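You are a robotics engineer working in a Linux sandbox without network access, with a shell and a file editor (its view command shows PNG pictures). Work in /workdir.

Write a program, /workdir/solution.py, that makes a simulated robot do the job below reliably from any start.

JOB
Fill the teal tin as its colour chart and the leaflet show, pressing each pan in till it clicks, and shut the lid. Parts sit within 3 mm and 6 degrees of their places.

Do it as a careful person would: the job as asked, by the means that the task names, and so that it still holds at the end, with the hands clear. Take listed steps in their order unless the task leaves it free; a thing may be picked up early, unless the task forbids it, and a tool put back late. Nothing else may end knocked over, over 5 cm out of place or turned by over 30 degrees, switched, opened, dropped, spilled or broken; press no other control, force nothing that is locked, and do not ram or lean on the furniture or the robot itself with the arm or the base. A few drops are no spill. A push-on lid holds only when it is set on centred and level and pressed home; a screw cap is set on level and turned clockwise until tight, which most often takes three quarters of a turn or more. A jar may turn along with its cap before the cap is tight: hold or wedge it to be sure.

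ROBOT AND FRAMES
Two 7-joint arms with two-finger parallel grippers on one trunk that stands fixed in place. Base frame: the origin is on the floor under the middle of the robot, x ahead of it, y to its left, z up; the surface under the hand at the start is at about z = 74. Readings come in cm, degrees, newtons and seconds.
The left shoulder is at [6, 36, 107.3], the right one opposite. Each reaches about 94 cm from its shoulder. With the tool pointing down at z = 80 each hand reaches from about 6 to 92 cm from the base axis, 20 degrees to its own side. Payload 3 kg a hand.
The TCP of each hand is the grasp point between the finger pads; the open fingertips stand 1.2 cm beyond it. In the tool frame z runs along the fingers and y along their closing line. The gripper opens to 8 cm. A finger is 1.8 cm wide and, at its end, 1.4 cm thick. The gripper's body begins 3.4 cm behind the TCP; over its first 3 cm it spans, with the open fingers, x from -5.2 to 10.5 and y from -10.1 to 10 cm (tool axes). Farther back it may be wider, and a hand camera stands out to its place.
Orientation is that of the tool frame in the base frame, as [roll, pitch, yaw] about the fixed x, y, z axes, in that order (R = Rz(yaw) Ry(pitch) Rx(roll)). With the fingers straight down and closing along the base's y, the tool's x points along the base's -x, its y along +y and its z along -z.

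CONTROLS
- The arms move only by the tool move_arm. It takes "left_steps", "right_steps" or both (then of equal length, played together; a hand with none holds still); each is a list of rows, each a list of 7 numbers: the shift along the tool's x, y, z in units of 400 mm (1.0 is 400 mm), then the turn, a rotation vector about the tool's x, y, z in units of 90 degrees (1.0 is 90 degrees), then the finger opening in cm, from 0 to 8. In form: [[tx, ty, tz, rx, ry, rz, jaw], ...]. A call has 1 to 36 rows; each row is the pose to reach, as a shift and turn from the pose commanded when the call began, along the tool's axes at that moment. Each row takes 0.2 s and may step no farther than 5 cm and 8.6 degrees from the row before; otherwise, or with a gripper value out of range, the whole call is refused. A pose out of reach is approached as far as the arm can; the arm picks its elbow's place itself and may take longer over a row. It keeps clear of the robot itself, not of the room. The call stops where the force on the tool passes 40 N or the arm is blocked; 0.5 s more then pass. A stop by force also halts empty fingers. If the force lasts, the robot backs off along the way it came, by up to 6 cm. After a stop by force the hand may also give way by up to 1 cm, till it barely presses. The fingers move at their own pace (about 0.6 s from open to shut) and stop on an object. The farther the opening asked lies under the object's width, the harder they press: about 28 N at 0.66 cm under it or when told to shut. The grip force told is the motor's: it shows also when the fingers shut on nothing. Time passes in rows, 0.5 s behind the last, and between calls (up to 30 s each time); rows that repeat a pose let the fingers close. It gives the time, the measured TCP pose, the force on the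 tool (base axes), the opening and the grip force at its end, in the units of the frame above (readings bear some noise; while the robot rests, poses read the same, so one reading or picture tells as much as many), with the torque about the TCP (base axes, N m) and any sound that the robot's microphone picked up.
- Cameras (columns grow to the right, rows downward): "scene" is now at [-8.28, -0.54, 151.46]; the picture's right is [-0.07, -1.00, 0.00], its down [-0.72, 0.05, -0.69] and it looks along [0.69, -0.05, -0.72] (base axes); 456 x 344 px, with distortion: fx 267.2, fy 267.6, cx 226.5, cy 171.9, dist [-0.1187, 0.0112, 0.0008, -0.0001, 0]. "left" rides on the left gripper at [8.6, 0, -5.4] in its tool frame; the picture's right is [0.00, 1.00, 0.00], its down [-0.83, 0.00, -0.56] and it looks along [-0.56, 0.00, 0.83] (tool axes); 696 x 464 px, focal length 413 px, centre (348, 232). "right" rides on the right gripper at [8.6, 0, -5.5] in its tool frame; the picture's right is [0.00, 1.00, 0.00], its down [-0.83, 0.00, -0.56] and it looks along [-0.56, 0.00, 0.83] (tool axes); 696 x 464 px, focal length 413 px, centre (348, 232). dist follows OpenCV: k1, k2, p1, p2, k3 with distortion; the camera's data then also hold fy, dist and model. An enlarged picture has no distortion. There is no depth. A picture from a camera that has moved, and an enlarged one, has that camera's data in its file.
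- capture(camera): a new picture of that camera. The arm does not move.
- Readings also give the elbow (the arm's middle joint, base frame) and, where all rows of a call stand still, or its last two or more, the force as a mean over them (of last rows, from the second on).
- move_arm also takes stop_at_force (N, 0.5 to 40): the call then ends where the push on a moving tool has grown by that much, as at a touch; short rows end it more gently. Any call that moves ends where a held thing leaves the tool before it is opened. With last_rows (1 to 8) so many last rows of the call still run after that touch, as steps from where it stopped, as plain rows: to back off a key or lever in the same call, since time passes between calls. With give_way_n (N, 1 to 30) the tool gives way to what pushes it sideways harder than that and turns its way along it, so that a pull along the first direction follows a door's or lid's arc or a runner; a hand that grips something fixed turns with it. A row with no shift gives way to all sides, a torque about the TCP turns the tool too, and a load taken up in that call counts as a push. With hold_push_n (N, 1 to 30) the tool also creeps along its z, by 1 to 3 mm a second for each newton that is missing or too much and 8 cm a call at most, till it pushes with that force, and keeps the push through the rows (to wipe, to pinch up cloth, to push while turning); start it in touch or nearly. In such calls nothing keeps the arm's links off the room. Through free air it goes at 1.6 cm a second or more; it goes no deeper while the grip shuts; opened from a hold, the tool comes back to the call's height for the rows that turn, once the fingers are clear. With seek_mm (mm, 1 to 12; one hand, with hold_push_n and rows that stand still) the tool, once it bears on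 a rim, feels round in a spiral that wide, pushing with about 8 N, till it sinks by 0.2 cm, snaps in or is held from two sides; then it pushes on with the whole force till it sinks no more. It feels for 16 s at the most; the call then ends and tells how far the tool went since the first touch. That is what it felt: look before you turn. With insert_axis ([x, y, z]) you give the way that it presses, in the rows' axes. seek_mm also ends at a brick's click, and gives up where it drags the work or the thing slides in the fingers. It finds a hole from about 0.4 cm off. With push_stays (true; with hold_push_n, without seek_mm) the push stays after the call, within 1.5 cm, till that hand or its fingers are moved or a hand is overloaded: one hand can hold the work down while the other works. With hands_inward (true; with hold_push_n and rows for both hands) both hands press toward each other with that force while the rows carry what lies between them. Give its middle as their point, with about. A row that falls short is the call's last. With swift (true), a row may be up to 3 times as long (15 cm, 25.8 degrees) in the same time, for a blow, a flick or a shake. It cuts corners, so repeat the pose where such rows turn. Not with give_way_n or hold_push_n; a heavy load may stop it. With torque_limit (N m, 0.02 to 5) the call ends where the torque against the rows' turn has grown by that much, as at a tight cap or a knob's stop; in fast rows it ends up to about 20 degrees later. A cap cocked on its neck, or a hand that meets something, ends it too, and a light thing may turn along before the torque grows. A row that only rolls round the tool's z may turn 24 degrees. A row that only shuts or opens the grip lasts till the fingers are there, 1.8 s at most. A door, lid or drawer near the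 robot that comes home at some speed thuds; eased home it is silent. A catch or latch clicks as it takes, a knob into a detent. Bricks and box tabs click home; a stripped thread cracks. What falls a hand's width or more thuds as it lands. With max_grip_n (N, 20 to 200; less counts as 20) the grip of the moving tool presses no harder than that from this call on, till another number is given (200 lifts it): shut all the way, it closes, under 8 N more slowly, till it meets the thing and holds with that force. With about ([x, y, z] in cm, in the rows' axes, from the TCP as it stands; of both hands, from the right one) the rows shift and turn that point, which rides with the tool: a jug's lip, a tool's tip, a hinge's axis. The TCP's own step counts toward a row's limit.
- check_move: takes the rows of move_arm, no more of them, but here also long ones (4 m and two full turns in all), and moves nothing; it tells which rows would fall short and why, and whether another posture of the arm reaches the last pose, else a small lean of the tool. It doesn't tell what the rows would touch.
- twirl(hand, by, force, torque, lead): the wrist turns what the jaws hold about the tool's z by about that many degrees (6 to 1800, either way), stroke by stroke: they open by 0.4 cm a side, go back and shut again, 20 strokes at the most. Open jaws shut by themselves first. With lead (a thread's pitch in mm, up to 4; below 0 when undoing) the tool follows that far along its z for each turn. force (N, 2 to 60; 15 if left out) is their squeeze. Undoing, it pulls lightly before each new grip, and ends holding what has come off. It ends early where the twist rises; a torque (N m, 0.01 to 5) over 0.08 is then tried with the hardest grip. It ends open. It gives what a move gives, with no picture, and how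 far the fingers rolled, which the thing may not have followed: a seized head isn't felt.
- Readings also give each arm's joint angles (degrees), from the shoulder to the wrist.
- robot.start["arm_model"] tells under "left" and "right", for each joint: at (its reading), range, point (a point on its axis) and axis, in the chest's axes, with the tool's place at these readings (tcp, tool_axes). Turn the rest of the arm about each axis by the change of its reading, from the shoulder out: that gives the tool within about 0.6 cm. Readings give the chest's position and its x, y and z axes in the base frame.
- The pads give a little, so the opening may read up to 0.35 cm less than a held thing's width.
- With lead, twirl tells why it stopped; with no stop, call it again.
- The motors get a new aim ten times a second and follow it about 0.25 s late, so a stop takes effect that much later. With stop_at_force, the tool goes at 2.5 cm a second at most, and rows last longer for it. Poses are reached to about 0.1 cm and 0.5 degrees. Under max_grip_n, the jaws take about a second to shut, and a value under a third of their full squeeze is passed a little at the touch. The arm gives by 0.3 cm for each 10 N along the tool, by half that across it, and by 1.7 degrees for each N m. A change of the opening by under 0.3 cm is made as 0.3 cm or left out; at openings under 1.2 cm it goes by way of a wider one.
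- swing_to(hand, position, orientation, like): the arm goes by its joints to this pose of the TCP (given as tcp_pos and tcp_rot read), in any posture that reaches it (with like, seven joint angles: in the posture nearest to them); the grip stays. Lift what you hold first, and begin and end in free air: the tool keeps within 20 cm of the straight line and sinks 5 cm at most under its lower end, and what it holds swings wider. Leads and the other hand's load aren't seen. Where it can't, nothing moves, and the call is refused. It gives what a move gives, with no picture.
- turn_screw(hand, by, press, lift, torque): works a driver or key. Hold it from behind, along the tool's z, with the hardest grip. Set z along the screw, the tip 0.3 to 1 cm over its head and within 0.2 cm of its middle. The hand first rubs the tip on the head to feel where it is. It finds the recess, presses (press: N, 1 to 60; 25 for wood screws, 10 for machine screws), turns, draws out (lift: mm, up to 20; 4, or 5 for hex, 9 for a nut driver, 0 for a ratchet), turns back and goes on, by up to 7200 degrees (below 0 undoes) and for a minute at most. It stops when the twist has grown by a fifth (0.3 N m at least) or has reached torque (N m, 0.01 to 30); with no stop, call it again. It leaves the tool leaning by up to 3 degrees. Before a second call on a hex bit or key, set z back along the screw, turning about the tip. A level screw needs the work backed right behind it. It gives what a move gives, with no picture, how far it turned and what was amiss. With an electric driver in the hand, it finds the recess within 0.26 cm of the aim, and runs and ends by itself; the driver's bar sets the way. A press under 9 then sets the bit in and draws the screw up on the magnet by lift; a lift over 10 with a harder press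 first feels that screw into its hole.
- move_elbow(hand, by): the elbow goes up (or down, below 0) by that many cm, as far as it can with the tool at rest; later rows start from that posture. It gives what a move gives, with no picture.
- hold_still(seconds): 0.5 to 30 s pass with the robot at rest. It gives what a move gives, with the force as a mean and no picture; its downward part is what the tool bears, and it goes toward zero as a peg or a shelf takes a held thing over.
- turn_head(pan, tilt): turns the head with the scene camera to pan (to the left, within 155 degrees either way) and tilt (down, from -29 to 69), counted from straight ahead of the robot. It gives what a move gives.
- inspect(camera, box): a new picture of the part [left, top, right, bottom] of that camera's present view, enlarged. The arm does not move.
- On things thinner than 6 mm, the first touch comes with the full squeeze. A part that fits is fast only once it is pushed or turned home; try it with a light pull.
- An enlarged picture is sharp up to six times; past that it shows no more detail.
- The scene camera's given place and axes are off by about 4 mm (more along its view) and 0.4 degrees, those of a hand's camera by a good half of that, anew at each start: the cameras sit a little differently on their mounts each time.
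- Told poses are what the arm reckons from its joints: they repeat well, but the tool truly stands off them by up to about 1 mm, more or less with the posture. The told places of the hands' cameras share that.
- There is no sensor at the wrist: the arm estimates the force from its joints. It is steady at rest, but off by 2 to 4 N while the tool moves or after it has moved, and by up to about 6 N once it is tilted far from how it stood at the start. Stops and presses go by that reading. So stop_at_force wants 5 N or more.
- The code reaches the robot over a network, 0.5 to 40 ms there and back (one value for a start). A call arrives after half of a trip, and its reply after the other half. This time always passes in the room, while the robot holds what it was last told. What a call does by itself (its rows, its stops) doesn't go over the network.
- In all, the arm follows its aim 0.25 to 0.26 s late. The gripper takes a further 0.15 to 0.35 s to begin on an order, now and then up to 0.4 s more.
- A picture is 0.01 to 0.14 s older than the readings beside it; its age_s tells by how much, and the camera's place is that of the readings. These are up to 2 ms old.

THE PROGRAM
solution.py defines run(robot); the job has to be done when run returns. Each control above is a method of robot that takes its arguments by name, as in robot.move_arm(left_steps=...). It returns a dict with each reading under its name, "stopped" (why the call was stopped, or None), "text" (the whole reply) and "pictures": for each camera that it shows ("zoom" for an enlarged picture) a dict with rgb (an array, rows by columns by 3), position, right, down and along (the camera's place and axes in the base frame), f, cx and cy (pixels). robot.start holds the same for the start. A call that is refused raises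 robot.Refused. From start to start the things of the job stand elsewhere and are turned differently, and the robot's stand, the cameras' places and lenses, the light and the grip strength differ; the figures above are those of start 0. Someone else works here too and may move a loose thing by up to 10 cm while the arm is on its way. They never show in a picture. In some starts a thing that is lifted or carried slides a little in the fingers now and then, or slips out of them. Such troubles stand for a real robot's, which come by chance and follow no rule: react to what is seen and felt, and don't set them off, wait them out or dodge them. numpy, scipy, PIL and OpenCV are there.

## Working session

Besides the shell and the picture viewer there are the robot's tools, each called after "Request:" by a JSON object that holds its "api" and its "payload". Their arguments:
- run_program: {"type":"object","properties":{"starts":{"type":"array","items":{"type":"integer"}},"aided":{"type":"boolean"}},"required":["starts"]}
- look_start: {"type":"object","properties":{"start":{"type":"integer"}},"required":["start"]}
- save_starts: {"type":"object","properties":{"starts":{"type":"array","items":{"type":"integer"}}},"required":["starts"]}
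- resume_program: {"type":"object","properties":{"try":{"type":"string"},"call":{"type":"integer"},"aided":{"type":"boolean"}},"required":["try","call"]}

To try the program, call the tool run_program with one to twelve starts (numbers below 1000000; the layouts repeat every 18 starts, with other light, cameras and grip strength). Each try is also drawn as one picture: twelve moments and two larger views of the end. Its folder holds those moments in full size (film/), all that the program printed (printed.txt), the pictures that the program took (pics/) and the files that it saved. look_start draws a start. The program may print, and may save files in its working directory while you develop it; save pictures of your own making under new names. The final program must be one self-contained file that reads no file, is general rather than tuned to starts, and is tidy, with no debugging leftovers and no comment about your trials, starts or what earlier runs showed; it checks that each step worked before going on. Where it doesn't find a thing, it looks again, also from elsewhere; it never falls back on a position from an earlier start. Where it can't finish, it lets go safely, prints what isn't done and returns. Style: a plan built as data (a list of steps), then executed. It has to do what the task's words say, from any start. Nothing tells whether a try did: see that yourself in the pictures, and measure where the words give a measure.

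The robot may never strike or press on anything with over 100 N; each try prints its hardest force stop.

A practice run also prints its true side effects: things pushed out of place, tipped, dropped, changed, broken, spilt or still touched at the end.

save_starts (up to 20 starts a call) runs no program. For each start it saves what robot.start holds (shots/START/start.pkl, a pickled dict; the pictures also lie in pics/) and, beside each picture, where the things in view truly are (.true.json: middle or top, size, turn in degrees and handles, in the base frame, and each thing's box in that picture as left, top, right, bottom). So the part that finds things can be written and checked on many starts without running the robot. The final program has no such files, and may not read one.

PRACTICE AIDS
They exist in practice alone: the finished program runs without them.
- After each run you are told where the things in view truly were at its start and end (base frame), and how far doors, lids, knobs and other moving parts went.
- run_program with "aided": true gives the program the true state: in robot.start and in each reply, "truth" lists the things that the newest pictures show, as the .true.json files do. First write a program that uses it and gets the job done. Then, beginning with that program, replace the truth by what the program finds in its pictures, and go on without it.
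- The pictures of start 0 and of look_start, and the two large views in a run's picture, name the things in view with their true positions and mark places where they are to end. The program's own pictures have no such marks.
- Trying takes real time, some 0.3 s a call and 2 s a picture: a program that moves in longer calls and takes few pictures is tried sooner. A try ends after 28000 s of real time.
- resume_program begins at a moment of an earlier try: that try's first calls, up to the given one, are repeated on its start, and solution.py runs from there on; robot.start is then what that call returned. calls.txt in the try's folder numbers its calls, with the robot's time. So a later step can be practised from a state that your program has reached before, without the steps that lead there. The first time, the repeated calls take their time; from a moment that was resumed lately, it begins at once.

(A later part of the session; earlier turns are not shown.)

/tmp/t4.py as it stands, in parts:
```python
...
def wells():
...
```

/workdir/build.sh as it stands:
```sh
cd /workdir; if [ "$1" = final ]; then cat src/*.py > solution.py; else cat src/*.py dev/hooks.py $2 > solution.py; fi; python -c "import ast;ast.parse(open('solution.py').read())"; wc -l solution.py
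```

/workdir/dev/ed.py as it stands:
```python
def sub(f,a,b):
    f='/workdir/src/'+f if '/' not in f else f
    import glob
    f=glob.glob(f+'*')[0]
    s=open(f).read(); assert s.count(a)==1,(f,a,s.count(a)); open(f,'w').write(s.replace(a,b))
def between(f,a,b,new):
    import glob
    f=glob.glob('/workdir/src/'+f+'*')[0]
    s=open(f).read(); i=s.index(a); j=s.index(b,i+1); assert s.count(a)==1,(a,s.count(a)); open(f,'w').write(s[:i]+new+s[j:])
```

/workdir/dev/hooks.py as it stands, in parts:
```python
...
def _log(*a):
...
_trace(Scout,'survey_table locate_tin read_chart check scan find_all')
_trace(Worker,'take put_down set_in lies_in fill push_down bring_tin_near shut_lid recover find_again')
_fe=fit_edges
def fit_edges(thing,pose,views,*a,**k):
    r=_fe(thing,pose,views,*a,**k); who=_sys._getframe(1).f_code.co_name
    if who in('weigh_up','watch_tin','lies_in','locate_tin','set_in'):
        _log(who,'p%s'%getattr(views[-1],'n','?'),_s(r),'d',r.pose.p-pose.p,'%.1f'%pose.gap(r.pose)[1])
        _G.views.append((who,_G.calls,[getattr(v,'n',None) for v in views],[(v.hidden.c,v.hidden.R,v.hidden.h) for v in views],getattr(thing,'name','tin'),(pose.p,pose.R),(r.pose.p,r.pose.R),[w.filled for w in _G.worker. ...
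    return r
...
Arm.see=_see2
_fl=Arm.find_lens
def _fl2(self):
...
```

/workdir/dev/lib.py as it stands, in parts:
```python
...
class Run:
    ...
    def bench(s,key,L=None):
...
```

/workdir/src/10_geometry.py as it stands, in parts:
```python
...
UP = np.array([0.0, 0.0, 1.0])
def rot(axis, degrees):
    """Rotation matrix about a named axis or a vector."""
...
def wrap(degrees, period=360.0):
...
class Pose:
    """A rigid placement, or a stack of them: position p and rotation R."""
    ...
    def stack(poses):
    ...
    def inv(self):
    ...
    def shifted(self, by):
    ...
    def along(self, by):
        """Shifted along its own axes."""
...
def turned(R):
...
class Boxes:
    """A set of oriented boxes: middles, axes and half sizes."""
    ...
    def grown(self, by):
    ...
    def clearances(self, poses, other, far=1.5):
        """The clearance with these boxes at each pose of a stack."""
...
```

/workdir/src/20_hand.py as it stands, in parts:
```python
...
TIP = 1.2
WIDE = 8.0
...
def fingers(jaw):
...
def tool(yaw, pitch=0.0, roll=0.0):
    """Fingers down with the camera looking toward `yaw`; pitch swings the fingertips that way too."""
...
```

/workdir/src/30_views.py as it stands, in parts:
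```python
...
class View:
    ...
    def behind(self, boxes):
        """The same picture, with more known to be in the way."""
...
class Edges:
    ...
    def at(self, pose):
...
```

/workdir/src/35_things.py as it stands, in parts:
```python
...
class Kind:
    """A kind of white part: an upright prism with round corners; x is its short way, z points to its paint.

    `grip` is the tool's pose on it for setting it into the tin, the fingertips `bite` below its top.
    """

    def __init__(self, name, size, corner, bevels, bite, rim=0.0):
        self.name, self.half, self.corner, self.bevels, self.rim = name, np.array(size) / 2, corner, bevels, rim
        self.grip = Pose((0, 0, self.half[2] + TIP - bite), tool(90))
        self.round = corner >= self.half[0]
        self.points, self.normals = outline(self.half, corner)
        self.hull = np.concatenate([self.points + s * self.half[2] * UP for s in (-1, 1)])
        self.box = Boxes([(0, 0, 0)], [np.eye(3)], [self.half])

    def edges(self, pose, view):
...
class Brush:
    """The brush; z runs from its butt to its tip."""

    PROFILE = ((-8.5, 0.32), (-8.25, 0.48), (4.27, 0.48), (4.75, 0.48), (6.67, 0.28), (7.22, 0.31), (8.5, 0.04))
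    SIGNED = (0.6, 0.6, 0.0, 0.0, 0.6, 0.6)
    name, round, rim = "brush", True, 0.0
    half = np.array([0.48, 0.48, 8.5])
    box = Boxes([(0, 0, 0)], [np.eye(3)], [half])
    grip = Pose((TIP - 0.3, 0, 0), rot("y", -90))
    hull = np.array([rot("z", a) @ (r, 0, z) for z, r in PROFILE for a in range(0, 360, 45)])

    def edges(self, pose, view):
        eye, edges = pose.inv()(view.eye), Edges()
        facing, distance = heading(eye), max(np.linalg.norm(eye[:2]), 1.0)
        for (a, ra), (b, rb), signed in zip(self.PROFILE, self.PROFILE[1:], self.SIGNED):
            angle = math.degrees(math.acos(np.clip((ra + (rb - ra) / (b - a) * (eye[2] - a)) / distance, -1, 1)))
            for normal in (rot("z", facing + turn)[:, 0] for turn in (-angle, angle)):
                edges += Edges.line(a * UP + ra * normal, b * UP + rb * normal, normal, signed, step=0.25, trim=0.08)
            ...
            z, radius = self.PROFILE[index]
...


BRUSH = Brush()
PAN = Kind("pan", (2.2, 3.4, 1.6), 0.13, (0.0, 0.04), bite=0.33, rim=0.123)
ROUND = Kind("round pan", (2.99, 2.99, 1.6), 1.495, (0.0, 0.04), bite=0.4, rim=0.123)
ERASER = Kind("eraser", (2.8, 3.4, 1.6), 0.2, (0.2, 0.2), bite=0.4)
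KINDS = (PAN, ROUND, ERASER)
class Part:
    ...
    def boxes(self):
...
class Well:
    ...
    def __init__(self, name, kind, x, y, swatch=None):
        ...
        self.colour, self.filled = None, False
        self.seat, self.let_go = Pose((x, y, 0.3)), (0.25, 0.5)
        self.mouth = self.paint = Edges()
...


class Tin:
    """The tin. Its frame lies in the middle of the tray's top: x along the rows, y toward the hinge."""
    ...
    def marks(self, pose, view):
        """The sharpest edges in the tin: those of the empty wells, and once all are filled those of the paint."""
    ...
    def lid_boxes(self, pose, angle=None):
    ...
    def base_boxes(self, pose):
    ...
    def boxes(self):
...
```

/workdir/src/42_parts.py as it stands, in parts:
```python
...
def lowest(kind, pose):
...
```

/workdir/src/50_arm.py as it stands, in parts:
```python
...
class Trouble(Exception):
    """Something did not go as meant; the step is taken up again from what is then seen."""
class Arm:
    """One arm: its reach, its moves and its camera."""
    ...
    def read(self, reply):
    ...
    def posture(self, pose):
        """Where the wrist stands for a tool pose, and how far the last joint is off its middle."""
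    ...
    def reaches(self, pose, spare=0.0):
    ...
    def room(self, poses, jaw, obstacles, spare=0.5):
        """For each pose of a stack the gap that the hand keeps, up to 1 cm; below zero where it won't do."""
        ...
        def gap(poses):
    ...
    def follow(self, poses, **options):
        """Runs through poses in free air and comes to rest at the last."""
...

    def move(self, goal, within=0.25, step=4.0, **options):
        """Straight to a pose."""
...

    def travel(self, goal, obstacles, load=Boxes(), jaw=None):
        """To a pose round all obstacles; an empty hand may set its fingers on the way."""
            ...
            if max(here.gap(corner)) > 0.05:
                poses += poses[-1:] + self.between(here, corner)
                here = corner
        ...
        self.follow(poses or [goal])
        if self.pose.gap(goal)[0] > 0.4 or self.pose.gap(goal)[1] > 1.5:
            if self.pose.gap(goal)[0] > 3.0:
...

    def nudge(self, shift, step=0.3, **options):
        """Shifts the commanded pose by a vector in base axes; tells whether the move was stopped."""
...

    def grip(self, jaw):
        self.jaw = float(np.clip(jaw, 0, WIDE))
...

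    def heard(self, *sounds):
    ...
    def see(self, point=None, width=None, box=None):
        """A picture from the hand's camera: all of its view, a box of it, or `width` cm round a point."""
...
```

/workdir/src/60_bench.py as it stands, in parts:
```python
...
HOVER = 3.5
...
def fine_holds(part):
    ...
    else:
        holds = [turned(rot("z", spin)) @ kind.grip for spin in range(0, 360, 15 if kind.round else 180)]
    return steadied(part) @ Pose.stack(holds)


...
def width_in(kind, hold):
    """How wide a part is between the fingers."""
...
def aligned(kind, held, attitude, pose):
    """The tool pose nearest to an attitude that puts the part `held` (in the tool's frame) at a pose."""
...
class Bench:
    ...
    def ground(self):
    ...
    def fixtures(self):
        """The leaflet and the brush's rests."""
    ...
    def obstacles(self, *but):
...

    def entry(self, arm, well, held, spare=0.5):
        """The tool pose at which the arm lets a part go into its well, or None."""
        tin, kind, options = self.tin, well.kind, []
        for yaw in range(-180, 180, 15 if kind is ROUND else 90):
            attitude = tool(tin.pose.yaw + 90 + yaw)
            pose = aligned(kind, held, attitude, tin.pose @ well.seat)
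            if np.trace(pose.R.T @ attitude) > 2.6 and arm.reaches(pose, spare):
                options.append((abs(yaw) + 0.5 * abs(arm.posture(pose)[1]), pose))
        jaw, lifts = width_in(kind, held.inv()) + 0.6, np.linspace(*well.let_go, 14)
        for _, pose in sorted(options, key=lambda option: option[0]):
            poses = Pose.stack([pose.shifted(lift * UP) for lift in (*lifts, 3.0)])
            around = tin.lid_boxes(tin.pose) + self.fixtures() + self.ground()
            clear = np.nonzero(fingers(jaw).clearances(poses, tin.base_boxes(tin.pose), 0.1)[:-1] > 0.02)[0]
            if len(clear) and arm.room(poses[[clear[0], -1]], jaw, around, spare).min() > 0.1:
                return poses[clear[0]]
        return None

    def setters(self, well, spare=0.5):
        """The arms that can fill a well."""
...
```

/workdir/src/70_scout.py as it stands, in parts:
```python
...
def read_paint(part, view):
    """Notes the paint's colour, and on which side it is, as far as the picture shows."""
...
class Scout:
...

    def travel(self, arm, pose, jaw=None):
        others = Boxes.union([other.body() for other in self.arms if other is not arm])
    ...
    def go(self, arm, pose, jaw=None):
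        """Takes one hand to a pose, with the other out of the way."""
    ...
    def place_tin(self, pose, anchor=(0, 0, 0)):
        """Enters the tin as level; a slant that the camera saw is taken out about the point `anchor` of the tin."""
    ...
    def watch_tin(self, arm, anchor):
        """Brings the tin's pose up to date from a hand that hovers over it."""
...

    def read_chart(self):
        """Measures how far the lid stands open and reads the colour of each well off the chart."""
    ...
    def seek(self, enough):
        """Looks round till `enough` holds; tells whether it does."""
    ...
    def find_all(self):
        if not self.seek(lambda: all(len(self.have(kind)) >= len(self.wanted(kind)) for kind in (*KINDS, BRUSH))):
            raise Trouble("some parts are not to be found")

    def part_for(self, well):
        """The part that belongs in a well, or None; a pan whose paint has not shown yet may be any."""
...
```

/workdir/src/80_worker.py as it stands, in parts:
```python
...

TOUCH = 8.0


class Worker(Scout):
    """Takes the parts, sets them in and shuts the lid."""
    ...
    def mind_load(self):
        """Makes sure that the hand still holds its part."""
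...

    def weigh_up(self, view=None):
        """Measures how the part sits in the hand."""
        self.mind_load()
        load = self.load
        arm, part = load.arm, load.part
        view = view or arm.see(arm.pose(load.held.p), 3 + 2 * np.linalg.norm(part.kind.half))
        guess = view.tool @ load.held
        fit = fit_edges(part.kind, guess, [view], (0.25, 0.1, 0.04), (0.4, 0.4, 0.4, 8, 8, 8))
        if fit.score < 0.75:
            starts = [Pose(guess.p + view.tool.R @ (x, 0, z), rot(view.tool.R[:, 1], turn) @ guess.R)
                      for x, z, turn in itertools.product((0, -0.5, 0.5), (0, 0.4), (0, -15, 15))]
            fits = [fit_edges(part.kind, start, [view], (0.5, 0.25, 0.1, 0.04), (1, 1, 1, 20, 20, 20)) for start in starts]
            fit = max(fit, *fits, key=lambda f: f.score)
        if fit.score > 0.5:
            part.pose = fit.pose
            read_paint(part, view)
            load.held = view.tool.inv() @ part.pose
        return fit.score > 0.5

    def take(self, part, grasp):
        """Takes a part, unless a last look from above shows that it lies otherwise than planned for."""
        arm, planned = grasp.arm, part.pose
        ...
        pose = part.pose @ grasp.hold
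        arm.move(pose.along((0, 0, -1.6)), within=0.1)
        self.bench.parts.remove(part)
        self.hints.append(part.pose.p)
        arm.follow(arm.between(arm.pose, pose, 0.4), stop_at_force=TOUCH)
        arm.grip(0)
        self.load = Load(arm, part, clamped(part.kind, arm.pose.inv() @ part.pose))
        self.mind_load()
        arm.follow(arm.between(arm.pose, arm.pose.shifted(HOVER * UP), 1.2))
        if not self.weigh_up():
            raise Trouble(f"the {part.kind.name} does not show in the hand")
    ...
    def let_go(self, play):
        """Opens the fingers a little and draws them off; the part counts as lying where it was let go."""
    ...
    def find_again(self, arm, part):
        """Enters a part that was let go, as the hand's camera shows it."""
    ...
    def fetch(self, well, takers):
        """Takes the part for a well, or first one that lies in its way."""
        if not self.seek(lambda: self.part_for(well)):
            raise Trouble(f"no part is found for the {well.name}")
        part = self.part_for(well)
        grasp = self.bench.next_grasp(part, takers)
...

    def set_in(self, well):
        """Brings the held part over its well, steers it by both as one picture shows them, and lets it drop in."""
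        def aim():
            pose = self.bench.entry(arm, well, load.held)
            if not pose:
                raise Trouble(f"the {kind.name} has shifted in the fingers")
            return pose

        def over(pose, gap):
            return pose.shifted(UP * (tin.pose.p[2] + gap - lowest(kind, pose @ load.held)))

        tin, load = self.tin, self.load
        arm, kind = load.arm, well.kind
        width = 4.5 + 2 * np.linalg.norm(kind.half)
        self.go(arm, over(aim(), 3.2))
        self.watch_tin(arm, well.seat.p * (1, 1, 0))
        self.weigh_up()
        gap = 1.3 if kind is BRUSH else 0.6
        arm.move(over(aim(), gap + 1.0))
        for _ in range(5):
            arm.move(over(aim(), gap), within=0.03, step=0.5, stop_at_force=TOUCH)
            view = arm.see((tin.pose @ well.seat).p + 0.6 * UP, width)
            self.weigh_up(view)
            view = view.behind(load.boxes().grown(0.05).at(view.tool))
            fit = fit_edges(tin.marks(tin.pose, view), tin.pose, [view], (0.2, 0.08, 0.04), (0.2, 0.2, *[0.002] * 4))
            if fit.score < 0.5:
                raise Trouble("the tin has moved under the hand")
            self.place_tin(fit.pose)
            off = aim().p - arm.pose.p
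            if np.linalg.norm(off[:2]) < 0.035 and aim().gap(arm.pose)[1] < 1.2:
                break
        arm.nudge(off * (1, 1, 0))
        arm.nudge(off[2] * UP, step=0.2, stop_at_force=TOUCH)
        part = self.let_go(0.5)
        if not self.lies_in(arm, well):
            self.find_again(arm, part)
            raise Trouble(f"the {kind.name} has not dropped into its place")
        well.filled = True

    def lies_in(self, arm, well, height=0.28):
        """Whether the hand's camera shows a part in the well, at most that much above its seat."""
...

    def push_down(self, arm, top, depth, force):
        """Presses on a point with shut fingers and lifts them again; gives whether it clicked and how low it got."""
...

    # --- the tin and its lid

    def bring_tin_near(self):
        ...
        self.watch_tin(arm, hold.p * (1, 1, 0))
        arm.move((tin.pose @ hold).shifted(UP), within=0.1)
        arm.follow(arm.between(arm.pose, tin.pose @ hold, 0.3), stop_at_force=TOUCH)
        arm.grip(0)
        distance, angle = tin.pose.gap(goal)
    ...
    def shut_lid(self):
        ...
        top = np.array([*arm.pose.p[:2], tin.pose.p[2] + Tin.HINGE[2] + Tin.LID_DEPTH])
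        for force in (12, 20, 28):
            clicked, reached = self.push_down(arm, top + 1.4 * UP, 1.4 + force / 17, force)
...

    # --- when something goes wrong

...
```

```bash
cd /workdir; python - <<'E'
exec(open('dev/ed.py').read())
sub('35','''    `grip` is the tool's pose on it for setting it into the tin, the fingertips `bite` below its top.
    """

    def __init__(self, name, size, corner, bevels, bite, rim=0.0):''','''    `grip` is the tool's pose on it for setting it into the tin, the fingertips halfway down its sides.
    """

    def __init__(self, name, size, corner, bevels, rim=0.0):''')
sub('35','self.grip = Pose((0, 0, self.half[2] + TIP - bite), tool(90))','self.grip = Pose((0, 0, TIP), tool(90))')
sub('35',' bite=0.33,',''); sub('35','(0.0, 0.04), bite=0.4,','(0.0, 0.04),'); sub('35',', bite=0.4)',')')
sub('35','Pose((x, y, 0.3)), (0.25, 0.5)','Pose((x, y, 0.3)), (0.25, 0.95)')
sub('60','''        holds = [turned(rot("z", spin)) @ kind.grip for spin in range(0, 360, 15 if kind.round else 180)]''','''        holds = [turned(rot("z", spin)) @ kind.grip.shifted(higher * UP)
                 for higher in (0, 0.25, 0.45, 0.6) for spin in range(0, 360, 15 if kind.round else 180)]''')
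between('60','    def entry(','    def setters','''    def entry(self, arm, well, held, spare=0.5):
        """The lowest tool pose at which the arm can let a part go into its well, or None."""
        tin, kind, options = self.tin, well.kind, []
        for yaw in range(-180, 180, {PAN: 180, ROUND: 15}.get(kind, 90)):
            attitude = tool(tin.pose.yaw + 90 + yaw)
            pose = aligned(kind, held, attitude, tin.pose @ well.seat)
            if np.trace(pose.R.T @ attitude) > (2.6 if kind is BRUSH else 2.9) and arm.reaches(pose, spare):
                options.append((abs(yaw) + 0.5 * abs(arm.posture(pose)[1]), pose))
        jaw, lifts = width_in(kind, held.inv()) + 0.3, np.arange(*well.let_go, 0.02)
        for _, pose in sorted(options, key=lambda option: option[0]):
            poses = Pose.stack([pose.shifted(lift * UP) for lift in (*lifts, 3.0)])
            around = tin.lid_boxes(tin.pose) + self.fixtures() + self.ground()
            clear = np.nonzero(fingers(jaw).clearances(poses, tin.base_boxes(tin.pose), 0.1)[:-1] > 0.02)[0]
            if len(clear) and arm.room(poses[[clear[0], -1]], jaw + 0.3, around, spare).min() > 0.1:
                return poses[clear[0]]
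        return None

''')
between('50','    def move(self','    def travel','''    def move(self, goal, step=4.0, **options):
        """Straight to a pose."""
        self.follow(self.between(self.pose, goal, step), **options)
        self.arrive(goal)

    def arrive(self, goal):
        if self.pose.gap(goal)[0] > 0.45 or self.pose.gap(goal)[1] > 2.5:
            raise Trouble(f"the {self.side} hand does not get to its place")

''')
sub('50','''    def travel(self, goal, obstacles, load=Boxes(), jaw=None):''','''    def travel(self, goal, obstacles, load, jaw):''')
sub('50','''                poses += poses[-1:] + self.between(here, corner)''','''                poses += poses[-1:] + self.between(here, corner, 3.0 if len(load) else 4.5)''')
between('50','''        if self.pose.gap(goal)[0] > 0.4 or self.pose.gap(goal)[1] > 1.5:''','    def nudge','''        self.arrive(goal)

''')
sub('50','''    def grip(self, jaw):''','''    def trim(self, point, goal, within):
        """Brings a point of the tool over a goal by plain shifts, which the play in the wrist does not upset."""
        for _ in range(4):
            off = (goal - self.pose(point)) * (1, 1, 0)
            if np.linalg.norm(off) < within:
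                return
            self.nudge(off)

    def grip(self, jaw):''')
between('80','    def weigh_up','    def take(','''    def weigh_up(self, view=None):
        """Measures how the part sits in the hand; tells whether it shows there."""
        self.mind_load()
        load = self.load
        arm, part = load.arm, load.part
        view = view or arm.see(arm.pose(load.held.p), 3 + 2 * np.linalg.norm(part.kind.half))
        guess = view.tool @ load.held
        fit = fit_edges(part.kind, guess, [view], (0.1, 0.05, 0.04), (0.4, 0.4, 0.4, 8, 8, 8))
        for x, z, turn in itertools.product((0, -0.5, 0.5), (0, 0.4), (0, -15, 15)):
            if fit.score > 0.85:
                break
            start = Pose(guess.p + view.tool.R @ (x, 0, z), rot(view.tool.R[:, 1], turn) @ guess.R)
            other = fit_edges(part.kind, start, [view], (0.4, 0.2, 0.1, 0.04), (1, 1, 1, 20, 20, 20))
            fit = other if other.score > fit.score + 0.03 else fit
        if fit.score > 0.5:
            part.pose = fit.pose
            read_paint(part, view)
            load.held = view.tool.inv() @ part.pose
        return fit.score > 0.5

''')
sub('80','''        arm.move(pose.along((0, 0, -1.6)), within=0.1)
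        self.bench.parts.remove(part)
        self.hints.append(part.pose.p)
        arm.follow(arm.between(arm.pose, pose, 0.4), stop_at_force=TOUCH)
''','''        arm.move(pose.along((0, 0, -1.8)))
        self.bench.parts.remove(part)
        self.hints.append(part.pose.p)
        if arm.nudge(pose.p - arm.pose.p, step=0.45, stop_at_force=TOUCH):
            raise Trouble("the fingers have met something")
        arm.arrive(pose)
''')
sub('80','''        arm.follow(arm.between(arm.pose, arm.pose.shifted(HOVER * UP), 1.2))
        if not self.weigh_up():''','''        arm.nudge(CARRY * UP, step=1.0)
        if not self.weigh_up():''')
sub('80','''        arm.follow(arm.between(arm.pose, arm.pose.shifted(HOVER * UP), 1.2))
        return part''','''        arm.nudge(HOVER * UP, step=1.2)
        return part''')
sub('80','TOUCH = 8.0\n','TOUCH = 8.0\nCARRY = 2.5\n')
sub('80','''        if not self.seek(lambda: self.part_for(well)):
            raise Trouble(f"no part is found for the {well.name}")
''','''        self.find_all()
''')
sub('70','''            raise Trouble("some parts are not to be found")
''','''            raise Trouble("some parts are not to be found")
        self.hints = []
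''')
between('80','    def set_in(','    def lies_in','''    def set_in(self, well):
        """Brings the held part over its well, steers it by both as one picture shows them, and lets it drop in."""
        def aim():
            pose = self.bench.entry(arm, well, load.held)
            if not pose:
                raise Trouble(f"the {kind.name} has shifted in the fingers")
            return pose

        def over(gap):
            pose = aim()
            return pose.shifted(UP * max(0.0, tin.pose.p[2] + gap - lowest(kind, pose @ load.held)))

        tin, load = self.tin, self.load
        arm, kind = load.arm, well.kind
        self.go_in_from_front(arm, over(CARRY))
        self.watch_tin(arm, well.seat.p * (1, 1, 0))
        self.weigh_up()
        for _ in range(3):
            arm.move(over(1.3), step=0.8)
            arm.nudge(over(0.7).p - arm.pose.p, stop_at_force=TOUCH)
            view = arm.see((tin.pose @ well.seat).p + 0.6 * UP, 4.5 + 2 * np.linalg.norm(kind.half))
            self.weigh_up(view)
            self.watch_marks(view.behind(load.boxes().grown(0.05).at(view.tool)))
            if aim().gap(arm.pose)[1] < 1.3:
                break
        foot = load.held(kind.foot)
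        arm.nudge(over(0.12)(foot) - arm.pose(foot), stop_at_force=TOUCH)
        arm.trim(foot, aim()(foot), 0.025)
        if arm.pose.p[2] > aim().p[2] + 0.06:
            arm.nudge(UP * (aim().p[2] - arm.pose.p[2]), step=0.2, stop_at_force=TOUCH)
        self.mind_load()
        part = self.let_go(0.4)
        if not self.lies_in(arm, well):
            self.find_again(arm, part)
            raise Trouble(f"the {kind.name} has not dropped into its place")
        well.filled = True

    def go_in_from_front(self, arm, pose):
        """To a pose over the tin; from outside it comes by the front, so as to carry little over the rest."""
        tin = self.tin
        gate = pose.shifted(tin.pose.R[:, 1] * (-Tin.HALF[1] - 2 - tin.pose.inv()(pose.p)[1]))
        outside = (abs(tin.pose.inv()(arm.pose.p)[:2]) > Tin.HALF).any()
        if outside and arm.room(Pose.stack([gate]), WIDE / 2, self.bench.obstacles())[0] > 0.9:
            self.go(arm, gate)
        self.go(arm, pose)

''')
sub('70','''    def read_chart(self):''','''    def watch_marks(self, view):
        """Corrects the tin's place by a close picture of its wells."""
        tin = self.tin
        fit = fit_edges(tin.marks(tin.pose, view), tin.pose, [view], (0.2, 0.08, 0.04), (0.2, 0.2, *[0.002] * 4))
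        if fit.seen > 12:
            if fit.score < 0.5:
                raise Trouble("the tin has moved under the hand")
            self.place_tin(fit.pose)

    def read_chart(self):''')
sub('35','''        self.round = corner >= self.half[0]
''','''        self.round, self.foot = corner >= self.half[0], -self.half[2] * UP
''')
sub('35','''    half = np.array([0.48, 0.48, 8.5])
''','''    half, foot = np.array([0.48, 0.48, 8.5]), np.zeros(3)
''')
between('80','    def push_down(','    # --- the tin and its lid','''    def push_home(self, arm, top, depth, most):
        """Presses on a point with shut fingers, ever harder up to `most`, till it clicks; tells whether it did."""
        arm.move(Pose(top + (TIP + 0.3) * UP, arm.pose.R), step=1.0)
        free, pushed = arm.lift, 0.0
        try:
            for further in (0.3 + depth, *[0.2] * 8):
                stopped = arm.nudge(-further * UP, step=0.2, stop_at_force=30)
                pushed += further
                if arm.heard("snap", "click"):
                    return True
                if stopped or arm.lift - free > most:
                    break
            return False
        finally:
            arm.nudge((pushed + 2.0) * UP, step=0.8)

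    def press(self, well):
        """Presses a pan in till it clicks."""
        tin, kind = self.tin, well.kind
        arm = min(self.bench.setters(well), key=lambda arm: np.linalg.norm(arm.pose.p - tin.pose.p))
        top = (tin.pose @ well.seat)((kind.half[2] + 0.15) * UP)
        self.go(arm, Pose(top + (TIP + 1.5) * UP, self.bench.entry(arm, well, kind.grip.inv()).R), 0.0)
        arm.grip(0)
        if not self.push_home(arm, top, 1.0, 30):
            raise Trouble(f"the {well.name} does not click")

''')
sub('80','''        arm.move((tin.pose @ hold).shifted(UP), within=0.1)
        arm.follow(arm.between(arm.pose, tin.pose @ hold, 0.3), stop_at_force=TOUCH)
''','''        arm.move((tin.pose @ hold).shifted(UP))
        if arm.nudge((tin.pose @ hold).p - arm.pose.p, stop_at_force=TOUCH):
            raise Trouble("the fingers have met the tin")
''')
between('80','        for force in (12, 20, 28):','    # --- when something','''        if not self.push_home(arm, top + 1.4 * UP, 1.8, 25):
            raise Trouble("the lid does not click shut")

''')
sub('/workdir/dev/hooks.py',"'locate_tin','set_in')","'locate_tin','watch_marks')")
sub('/workdir/dev/hooks.py',"push_down","push_home")
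sub('/workdir/dev/hooks.py',"_fl=Arm.find_lens","""_lg=Worker.let_go
def _lg2(self,play):
    l=self.load; w=[w for w in self.tin.wells if not w.filled]; P=self.tin.pose.inv()@l.arm.pose@l.held
    if w: _log('RELEASE',w[0].name,P(l.part.kind.foot)-w[0].seat.p*(1,1,0),'yaw %.1f tilt %.1f'%(wrap(P.yaw,180),P.tilt),'held',l.held.p)
    return _lg(self,play)
Worker.let_go=_lg2
_fl=Arm.find_lens""")
E
sh build.sh
```

```text
2114 solution.py
```

Request:
{"api": "run_program", "payload": {"starts": [1,21]}}

```text
start 1: the program ran to its end; ended at 565 s after 456 calls; force stops 0; side effects: none; picture: runs/014_start1/film.png
truly, at the start (base frame, cm): teal tin middle [56.6, -0.7, 74.8], turned -92.0 degrees; white eraser middle [53.4, -29.1, 75.4], turned 47.0 degrees; travel brush middle [64.9, -25.8, 76.2], turned -95.0 degrees; large green pan middle [47.9, 33.8, 75.4], turned -113.0 degrees; large red pan middle [56.9, 21.5, 75.4], turned 165.0 degrees; large grey pan middle [48.7, 20.4, 75.4], turned -97.0 degrees; large blue pan middle [58.6, 32.3, 75.4], turned -92.0 degrees; large yellow pan middle [56.2, 27.4, 75.4], turned 65.0 degrees; large brown pan middle [56.9, 14.3, 75.1], turned 95.0 degrees; large pink pan middle [64.6, 29.3, 75.4], turned 61.0 degrees; large black pan middle [65.5, 24.5, 75.4], turned -97.0 degrees; large teal pan middle [47.1, 27.1, 75.4], turned -173.0 degrees; large purple pan middle [48.0, -29.1, 75.4], turned 19.0 degrees; large beige pan middle [47.7, -21.2, 75.4], turned 20.0 degrees; large orange pan middle [58.6, -34.5, 75.4], turned 16.0 degrees; round gold pan middle [59.8, -20.3, 75.4], turned 119.0 degrees
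truly, at the end (base frame, cm): teal tin middle [57.0, -0.5, 74.8], turned -92.0 degrees; white eraser middle [53.3, -8.9, 75.1], turned -92.0 degrees; travel brush middle [57.0, -0.4, 75.5], turned -91.0 degrees; large green pan middle [53.7, 6.1, 75.1], turned -91.0 degrees; large red pan middle [60.6, 3.2, 75.1], turned 88.0 degrees; large grey pan middle [53.4, -2.0, 75.1], turned -92.0 degrees; large blue pan middle [60.4, -4.9, 75.1], turned -91.0 degrees; large yellow pan middle [60.7, 8.6, 75.1], turned 88.0 degrees; large brown pan middle [53.5, 0.7, 75.1], turned 89.0 degrees; large pink pan middle [60.5, 0.5, 75.1], turned 88.0 degrees; large black pan middle [53.4, -4.7, 75.1], turned -91.0 degrees; large teal pan middle [53.7, 8.8, 75.1], turned -91.0 degrees; large purple pan middle [60.4, -2.2, 75.1], turned 89.0 degrees; large beige pan middle [53.6, 3.4, 75.1], turned 88.0 degrees; large orange pan middle [60.7, 5.9, 75.1], turned -92.0 degrees; round gold pan middle [60.3, -9.1, 75.1], turned 102.0 degrees
The tin is filled and shut.
calls 456 real 253 s

start 21: the program ran to its end; ended at 815 s after 595 calls; force stops 0; side effects: none; picture: runs/014_start21/film.png
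truly, at the start (base frame, cm): teal tin middle [64.2, -17.1, 74.8], turned 96.0 degrees; white eraser middle [58.8, -44.8, 75.4], turned 88.0 degrees; travel brush middle [70.6, -40.5, 76.2], turned -90.0 degrees; large green pan middle [53.0, 16.5, 75.4], turned 38.0 degrees; large red pan middle [62.3, -1.4, 75.2], turned -96.0 degrees; large grey pan middle [51.9, -2.2, 75.1], turned 37.0 degrees; large blue pan middle [63.2, 16.1, 75.4], turned -82.0 degrees; large yellow pan middle [55.0, 10.3, 75.4], turned 138.0 degrees; large brown pan middle [69.9, 3.1, 75.4], turned -137.0 degrees; large pink pan middle [72.6, 21.7, 75.1], turned -94.0 degrees; large black pan middle [71.3, 9.6, 75.4], turned -87.0 degrees; large teal pan middle [69.6, -1.9, 75.1], turned -71.0 degrees; large purple pan middle [52.0, -32.9, 75.4], turned -172.0 degrees; large beige pan middle [66.8, -45.1, 75.4], turned 37.0 degrees; large orange pan middle [54.8, -51.8, 74.8], turned -86.0 degrees; round gold pan middle [59.8, -33.4, 75.4], turned 14.0 degrees
truly, at the end (base frame, cm): teal tin middle [66.2, -17.3, 74.8], turned 96.0 degrees; white eraser middle [68.7, -8.4, 75.1], turned -84.0 degrees; travel brush middle [66.2, -17.3, 75.5], turned 96.0 degrees; large green pan middle [70.4, -23.3, 75.1], turned 96.0 degrees; large red pan middle [63.1, -21.4, 75.1], turned -83.0 degrees; large grey pan middle [69.5, -15.3, 75.1], turned 97.0 degrees; large blue pan middle [62.2, -13.4, 75.1], turned 96.0 degrees; large yellow pan middle [63.7, -26.8, 75.1], turned -84.0 degrees; large brown pan middle [69.8, -18.0, 75.1], turned -84.0 degrees; large pink pan middle [62.8, -18.8, 75.1], turned 96.0 degrees; large black pan middle [69.2, -12.6, 75.1], turned -84.0 degrees; large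 teal pan middle [70.7, -26.0, 75.1], turned 97.0 degrees; large purple pan middle [62.5, -16.1, 75.1], turned -84.0 degrees; large beige pan middle [70.1, -20.7, 75.1], turned 96.0 degrees; large orange pan middle [63.4, -24.1, 75.1], turned 96.0 degrees; round gold pan middle [61.7, -9.2, 75.1], turned 82.0 degrees
set in the front row, pan 5: the left hand was stopped in row 16 (left hand): the arm was blocked
set in the front row, pan 5: the left hand was stopped in row 4 (left hand): the arm was blocked
set in the front row, pan 5: the left hand was stopped in row 3 (left hand): the arm was blocked
set in the front row, pan 5: the left hand was stopped in row 2 (left hand): the arm was blocked
set in the round pan: the round pan has not dropped into its place
The tin is filled and shut.
calls 595 real 371 s
```

```bash
cd /workdir && ls src dev runs | head -100 && wc -l src/*.py && cat build.sh && cat src/00_head.py src/50_arm.py
```

```text
dev:
base.py
benches.pkl
ed.py
he.pkl
hooks.py
lg.sh
lib.py
mkbench.py
mont.py
plansim.py
pr.sh
show.py

runs:
002_start0
003_start0
004_start0
005_start0
006_start1
006_start17
006_start4
007_start0
008_start0
009_start1
010_start18
010_start20
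010_start21
010_start22
010_start23
010_start24
010_start25
010_start26
010_start27
011_start28
011_start29
011_start30
011_start31
011_start32
011_start33
011_start34
011_start35
012_start0
013_start0
013_start1
013_start20
013_start21
014_start1
014_start21

src:
00_head.py
10_geometry.py
20_hand.py
30_views.py
35_things.py
40_finding.py
42_parts.py
44_brush_chart.py
50_arm.py
60_bench.py
70_scout.py
80_worker.py
90_plan.py
   16 src/00_head.py
  181 src/10_geometry.py
   42 src/20_hand.py
  217 src/30_views.py
  196 src/35_things.py
  110 src/40_finding.py
  138 src/42_parts.py
   55 src/44_brush_chart.py
  199 src/50_arm.py
  309 src/60_bench.py
  241 src/70_scout.py
  278 src/80_worker.py
   42 src/90_plan.py
 2024 total
cd /workdir; if [ "$1" = final ]; then cat src/*.py > solution.py; else cat src/*.py dev/hooks.py $2 > solution.py; fi; python -c "import ast;ast.parse(open('solution.py').read())"; wc -l solution.py
"""Fills the paint tin as its colour chart and the leaflet show, and shuts the lid.

Lengths are in cm, angles in degrees, forces in newtons.
"""
import copy
import itertools
import math
from collections import namedtuple
from contextlib import contextmanager, suppress

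import cv2
import numpy as np
from scipy.optimize import linear_sum_assignment
from scipy.spatial.transform import Rotation


# ---------------------------------------------------------------- the arms

class Trouble(Exception):
    """Something did not go as meant; the step is taken up again from what is then seen."""


class Arm:
    """One arm: its reach, its moves and its camera."""

    def __init__(self, robot, side):
        self.robot, self.side = robot, side
        self.read(robot.start)
        self.jaw = WIDE
        self.lens = LENS.p
        self.frame = View(robot.start["pictures"][side])
        model = robot.start["arm_model"][side]
        chest = Pose(robot.start["chest position"], np.transpose(robot.start["chest axes"]))
        joints, last_axis = chest(model["point"]), chest.R @ model["axis"][6]
        self.shoulder = joints[1]
        self.span = np.linalg.norm(joints[3] - joints[1]) + np.linalg.norm(joints[4] - joints[3])
        self.length = (chest(model["tcp"]) - joints[5]) @ self.pose.R[:, 2]
        self.offset = np.linalg.norm(np.cross(joints[6] - joints[5], last_axis))
        self.twist_range = np.ptp(model["range"][6]) / 2
        self.twist_middle = 0.0
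        sense = -np.sign(last_axis @ self.pose.R[:, 2])
        self.twist_middle = self.posture(self.pose)[1] + sense * (np.mean(model["range"][6]) - model["at"][6])
        self.rest = Pose(self.shoulder + (33, 8 * np.sign(self.shoulder[1]), 0), DOWN)

    @property
    def parked(self):
        return self.pose.gap(self.rest)[0] < 2.0

    def read(self, reply):
        self.reply = reply
        angles = reply[self.side + "_tcp_rot"]
        self.pose = Pose(reply[self.side + "_tcp_pos"], Rotation.from_euler("xyz", angles, degrees=True).as_matrix())
        self.opening = reply[self.side + "_opening"]
        self.lift = reply[self.side + "_contact_force"][2]

    # --- what it can do

    def posture(self, pose):
        """Where the wrist stands for a tool pose, and how far the last joint is off its middle."""
        inward = unit(pose.inv()(self.shoulder) * (1, 1, 0))
        return pose(self.offset * inward - self.length * UP), wrap(heading(inward) - self.twist_middle)

    def reaches(self, pose, spare=0.0):
        wrist, twist = self.posture(pose)
        stretch = np.linalg.norm(wrist - self.shoulder, axis=-1)
        return (28 < stretch) & (stretch < self.span - 1.2 - spare) & (abs(twist) < self.twist_range - 12 - 3 * spare)

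    def body(self):
        """The room that the hand and the wrist now take."""
        return (PALM + fingers(self.opening)).at(self.pose) + WRIST.at(Pose(self.posture(self.pose)[0], self.pose.R))

    def headroom(self, poses, obstacles):
        """The gap that the palm and the wrist keep at each pose of a stack."""
        return np.minimum(PALM.clearances(poses, obstacles),
                          WRIST.clearances(Pose(self.posture(poses)[0], poses.R), obstacles))

    def room(self, poses, jaw, obstacles, spare=0.5):
        """For each pose of a stack the gap that the hand keeps, up to 1 cm; below zero where it won't do."""
        room, fit = np.full(len(poses.p), -1.0), self.reaches(poses, spare)
        poses, half = poses[fit], np.outer(np.broadcast_to(jaw, len(fit))[fit], (0, 0.5, 0))
        tips = (finger.clearances(poses.along(side * half), obstacles, 1.0) for side, finger in FINGERS.items())
        room[fit] = np.minimum(self.headroom(poses, obstacles) - 0.5, np.minimum(*tips))
        return room

    def between(self, a, b, step=4.0, turn=7.5):
        """Poses from a on to b, turning the way round that the wrist allows."""
        lean_a, lean_b = (turn_onto(-UP, p.R[:, 2]) for p in (a, b))
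        yaw_a, yaw_b = (heading(-(lean.T @ p.R)[:, 0]) for lean, p in ((lean_a, a), (lean_b, b)))
        by_wrist = self.posture(b)[1] - self.posture(a)[1]
        sweep = by_wrist + wrap(yaw_b - yaw_a - by_wrist)
        lean_a, lean_b = rotvec(lean_a), rotvec(lean_b)
        turning = abs(sweep) + np.linalg.norm(lean_b - lean_a)
        count = max(1, math.ceil(np.linalg.norm(b.p - a.p) / step), math.ceil(turning / turn))
        return [Pose(a.p + s * (b.p - a.p), from_rotvec(lean_a + s * (lean_b - lean_a)) @ tool(yaw_a + s * sweep))
                for s in np.arange(1, count + 1) / count]

    def route(self, goal, obstacles, riding):
        """The lowest free way to the goal, as corner poses; `riding` are the boxes of the fingers and their load."""
        def gap(poses):
            return min(self.headroom(poses, obstacles).min(), riding.clearances(poses, obstacles).min())

        start = self.pose
        margin = min(0.9, gap(Pose.stack([start, goal])) - 0.05)
        for rise in (0, 2, 4.5, 8, 12, 17, 23):
            top = max(start.p[2], goal.p[2]) if rise == 0 else min(start.p[2], goal.p[2]) + rise
            a, b = (p.shifted(UP * max(0.0, top - p.p[2])) for p in (start, goal))
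            middle = self.between(a, b, step=np.linalg.norm(b.p - a.p) / 1.9 + 1e-3, turn=1e3)[0]
            detours = [[], [Pose(a.p, b.R)], [Pose(b.p, a.R)]]
            detours += [[middle.shifted(by)] for by in ((-9, 0, 0), (0, 9, 0), (0, -9, 0), (-18, 0, 0))]
            for detour in detours:
                corners = [start, a, *detour, b, goal]
                poses = Pose.stack([p for leg in zip(corners, corners[1:]) for p in self.between(*leg, step=1.5)])
                at_start = np.linalg.norm(poses.p - start.p, axis=1) < 2
                if (self.reaches(poses, -0.8) | at_start).all() and gap(poses) >= margin:
                    return corners[1:]
        raise Trouble(f"the {self.side} hand finds no free way")

    # --- moving

    def play(self, poses, **options):
        """Sends poses, given in the tool's present frame, as the rows of one call."""
        rows = [[float(x) for x in (*(p.p / 40), *(rotvec(p.R) / 90), self.jaw)] for p in poses]
        try:
            self.read(self.robot.move_arm(**{self.side + "_steps": rows}, **options))
        except self.robot.Refused as refusal:
            raise Trouble(f"a move of the {self.side} hand was refused: {refusal}") from refusal
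        return self.reply["stopped"]

    def follow(self, poses, **options):
        """Runs through poses in free air and comes to rest at the last."""
        poses, here = poses + poses[-1:], self.pose
        for first in range(0, len(poses), 20):
            rows = poses[first:first + 20]
            if self.play([here.inv() @ p for p in rows], **options):
                raise Trouble(f"the {self.side} hand was {self.reply['stopped'].split(';')[0]}")
            here = rows[-1]

    def move(self, goal, step=4.0, **options):
        """Straight to a pose."""
        self.follow(self.between(self.pose, goal, step), **options)
        self.arrive(goal)

    def arrive(self, goal):
        if self.pose.gap(goal)[0] > 0.45 or self.pose.gap(goal)[1] > 2.5:
            raise Trouble(f"the {self.side} hand does not get to its place")

    def travel(self, goal, obstacles, load, jaw):
        """To a pose round all obstacles; an empty hand may set its fingers on the way."""
        jaw = self.jaw if jaw is None else jaw
        poses, here = [], self.pose
        for corner in self.route(goal, obstacles, fingers(self.opening) + (load if len(load) else fingers(jaw))):
            if max(here.gap(corner)) > 0.05:
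                poses += poses[-1:] + self.between(here, corner, 3.0 if len(load) else 4.5)
                here = corner
        self.jaw = jaw
        self.follow(poses or [goal])
        self.arrive(goal)

    def nudge(self, shift, step=0.3, **options):
        """Shifts the commanded pose by a vector in base axes; tells whether the move was stopped."""
        count = max(1, math.ceil(np.linalg.norm(shift) / step))
        shares = np.minimum(np.arange(1, count + 3) / count, 1)
        return self.play([Pose(s * (shift @ self.pose.R)) for s in shares], **options)

    def trim(self, point, goal, within):
        """Brings a point of the tool over a goal by plain shifts, which the play in the wrist does not upset."""
        for _ in range(4):
            off = (goal - self.pose(point)) * (1, 1, 0)
            if np.linalg.norm(off) < within:
                return
            self.nudge(off)

    def grip(self, jaw):
        self.jaw = float(np.clip(jaw, 0, WIDE))
        for _ in range(3):
            before = self.opening
            self.play([Pose()] * 3)
            if abs(self.opening - self.jaw) < 0.2 or abs(self.opening - before) < 0.05:
                return
            if self.jaw == 0 and self.reply[self.side + "_grip_force"] > 15:
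                return

    def heard(self, *sounds):
        lines = [line for line in self.reply["text"].splitlines() if line.startswith("heard")]
        return any(sound in line for line in lines for sound in sounds)

    # --- looking

    def see(self, point=None, width=None, box=None):
        """A picture from the hand's camera: all of its view, a box of it, or `width` cm round a point."""
        if point is not None:
            self.frame.camera = self.pose @ LENS
            box = self.frame.box(point, width)
        box = box or [0.0, 0.0, *map(float, self.frame.size)]
        view = View(self.robot.inspect(camera=self.side, box=box)["pictures"]["zoom"])
        view.tool = Pose(self.pose.p, view.camera.R @ LENS.R.T)
        view.camera = Pose(view.tool(self.lens), view.camera.R)
        view.hidden = fingers(self.opening).grown(0.08).at(view.tool)
        return view

    def find_lens(self):
        """Measures where the camera truly sits, from how it sees the fingers."""
        self.grip(WIDE)
        edges = finger_edges(self.opening)
        views = [self.see(self.pose((0.5, side * (self.opening / 2 + 0.6), 0.3)), 4.6) for side in (-1, 1)]
        for view in views:
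            view.camera, view.hidden = Pose(self.lens, LENS.R), Boxes()
        tries = [fit_edges(edges, Pose(start), views, (0.35, 0.15, 0.06), (0.3,) * 3 + (0.01,) * 3)
                 for start in itertools.product((-0.2, 0.2), repeat=3)]
        best = max(tries, key=lambda fit: fit.score)
        if best.score > 0.5:
            self.lens = self.lens - best.pose.p
        return best.score > 0.5
```

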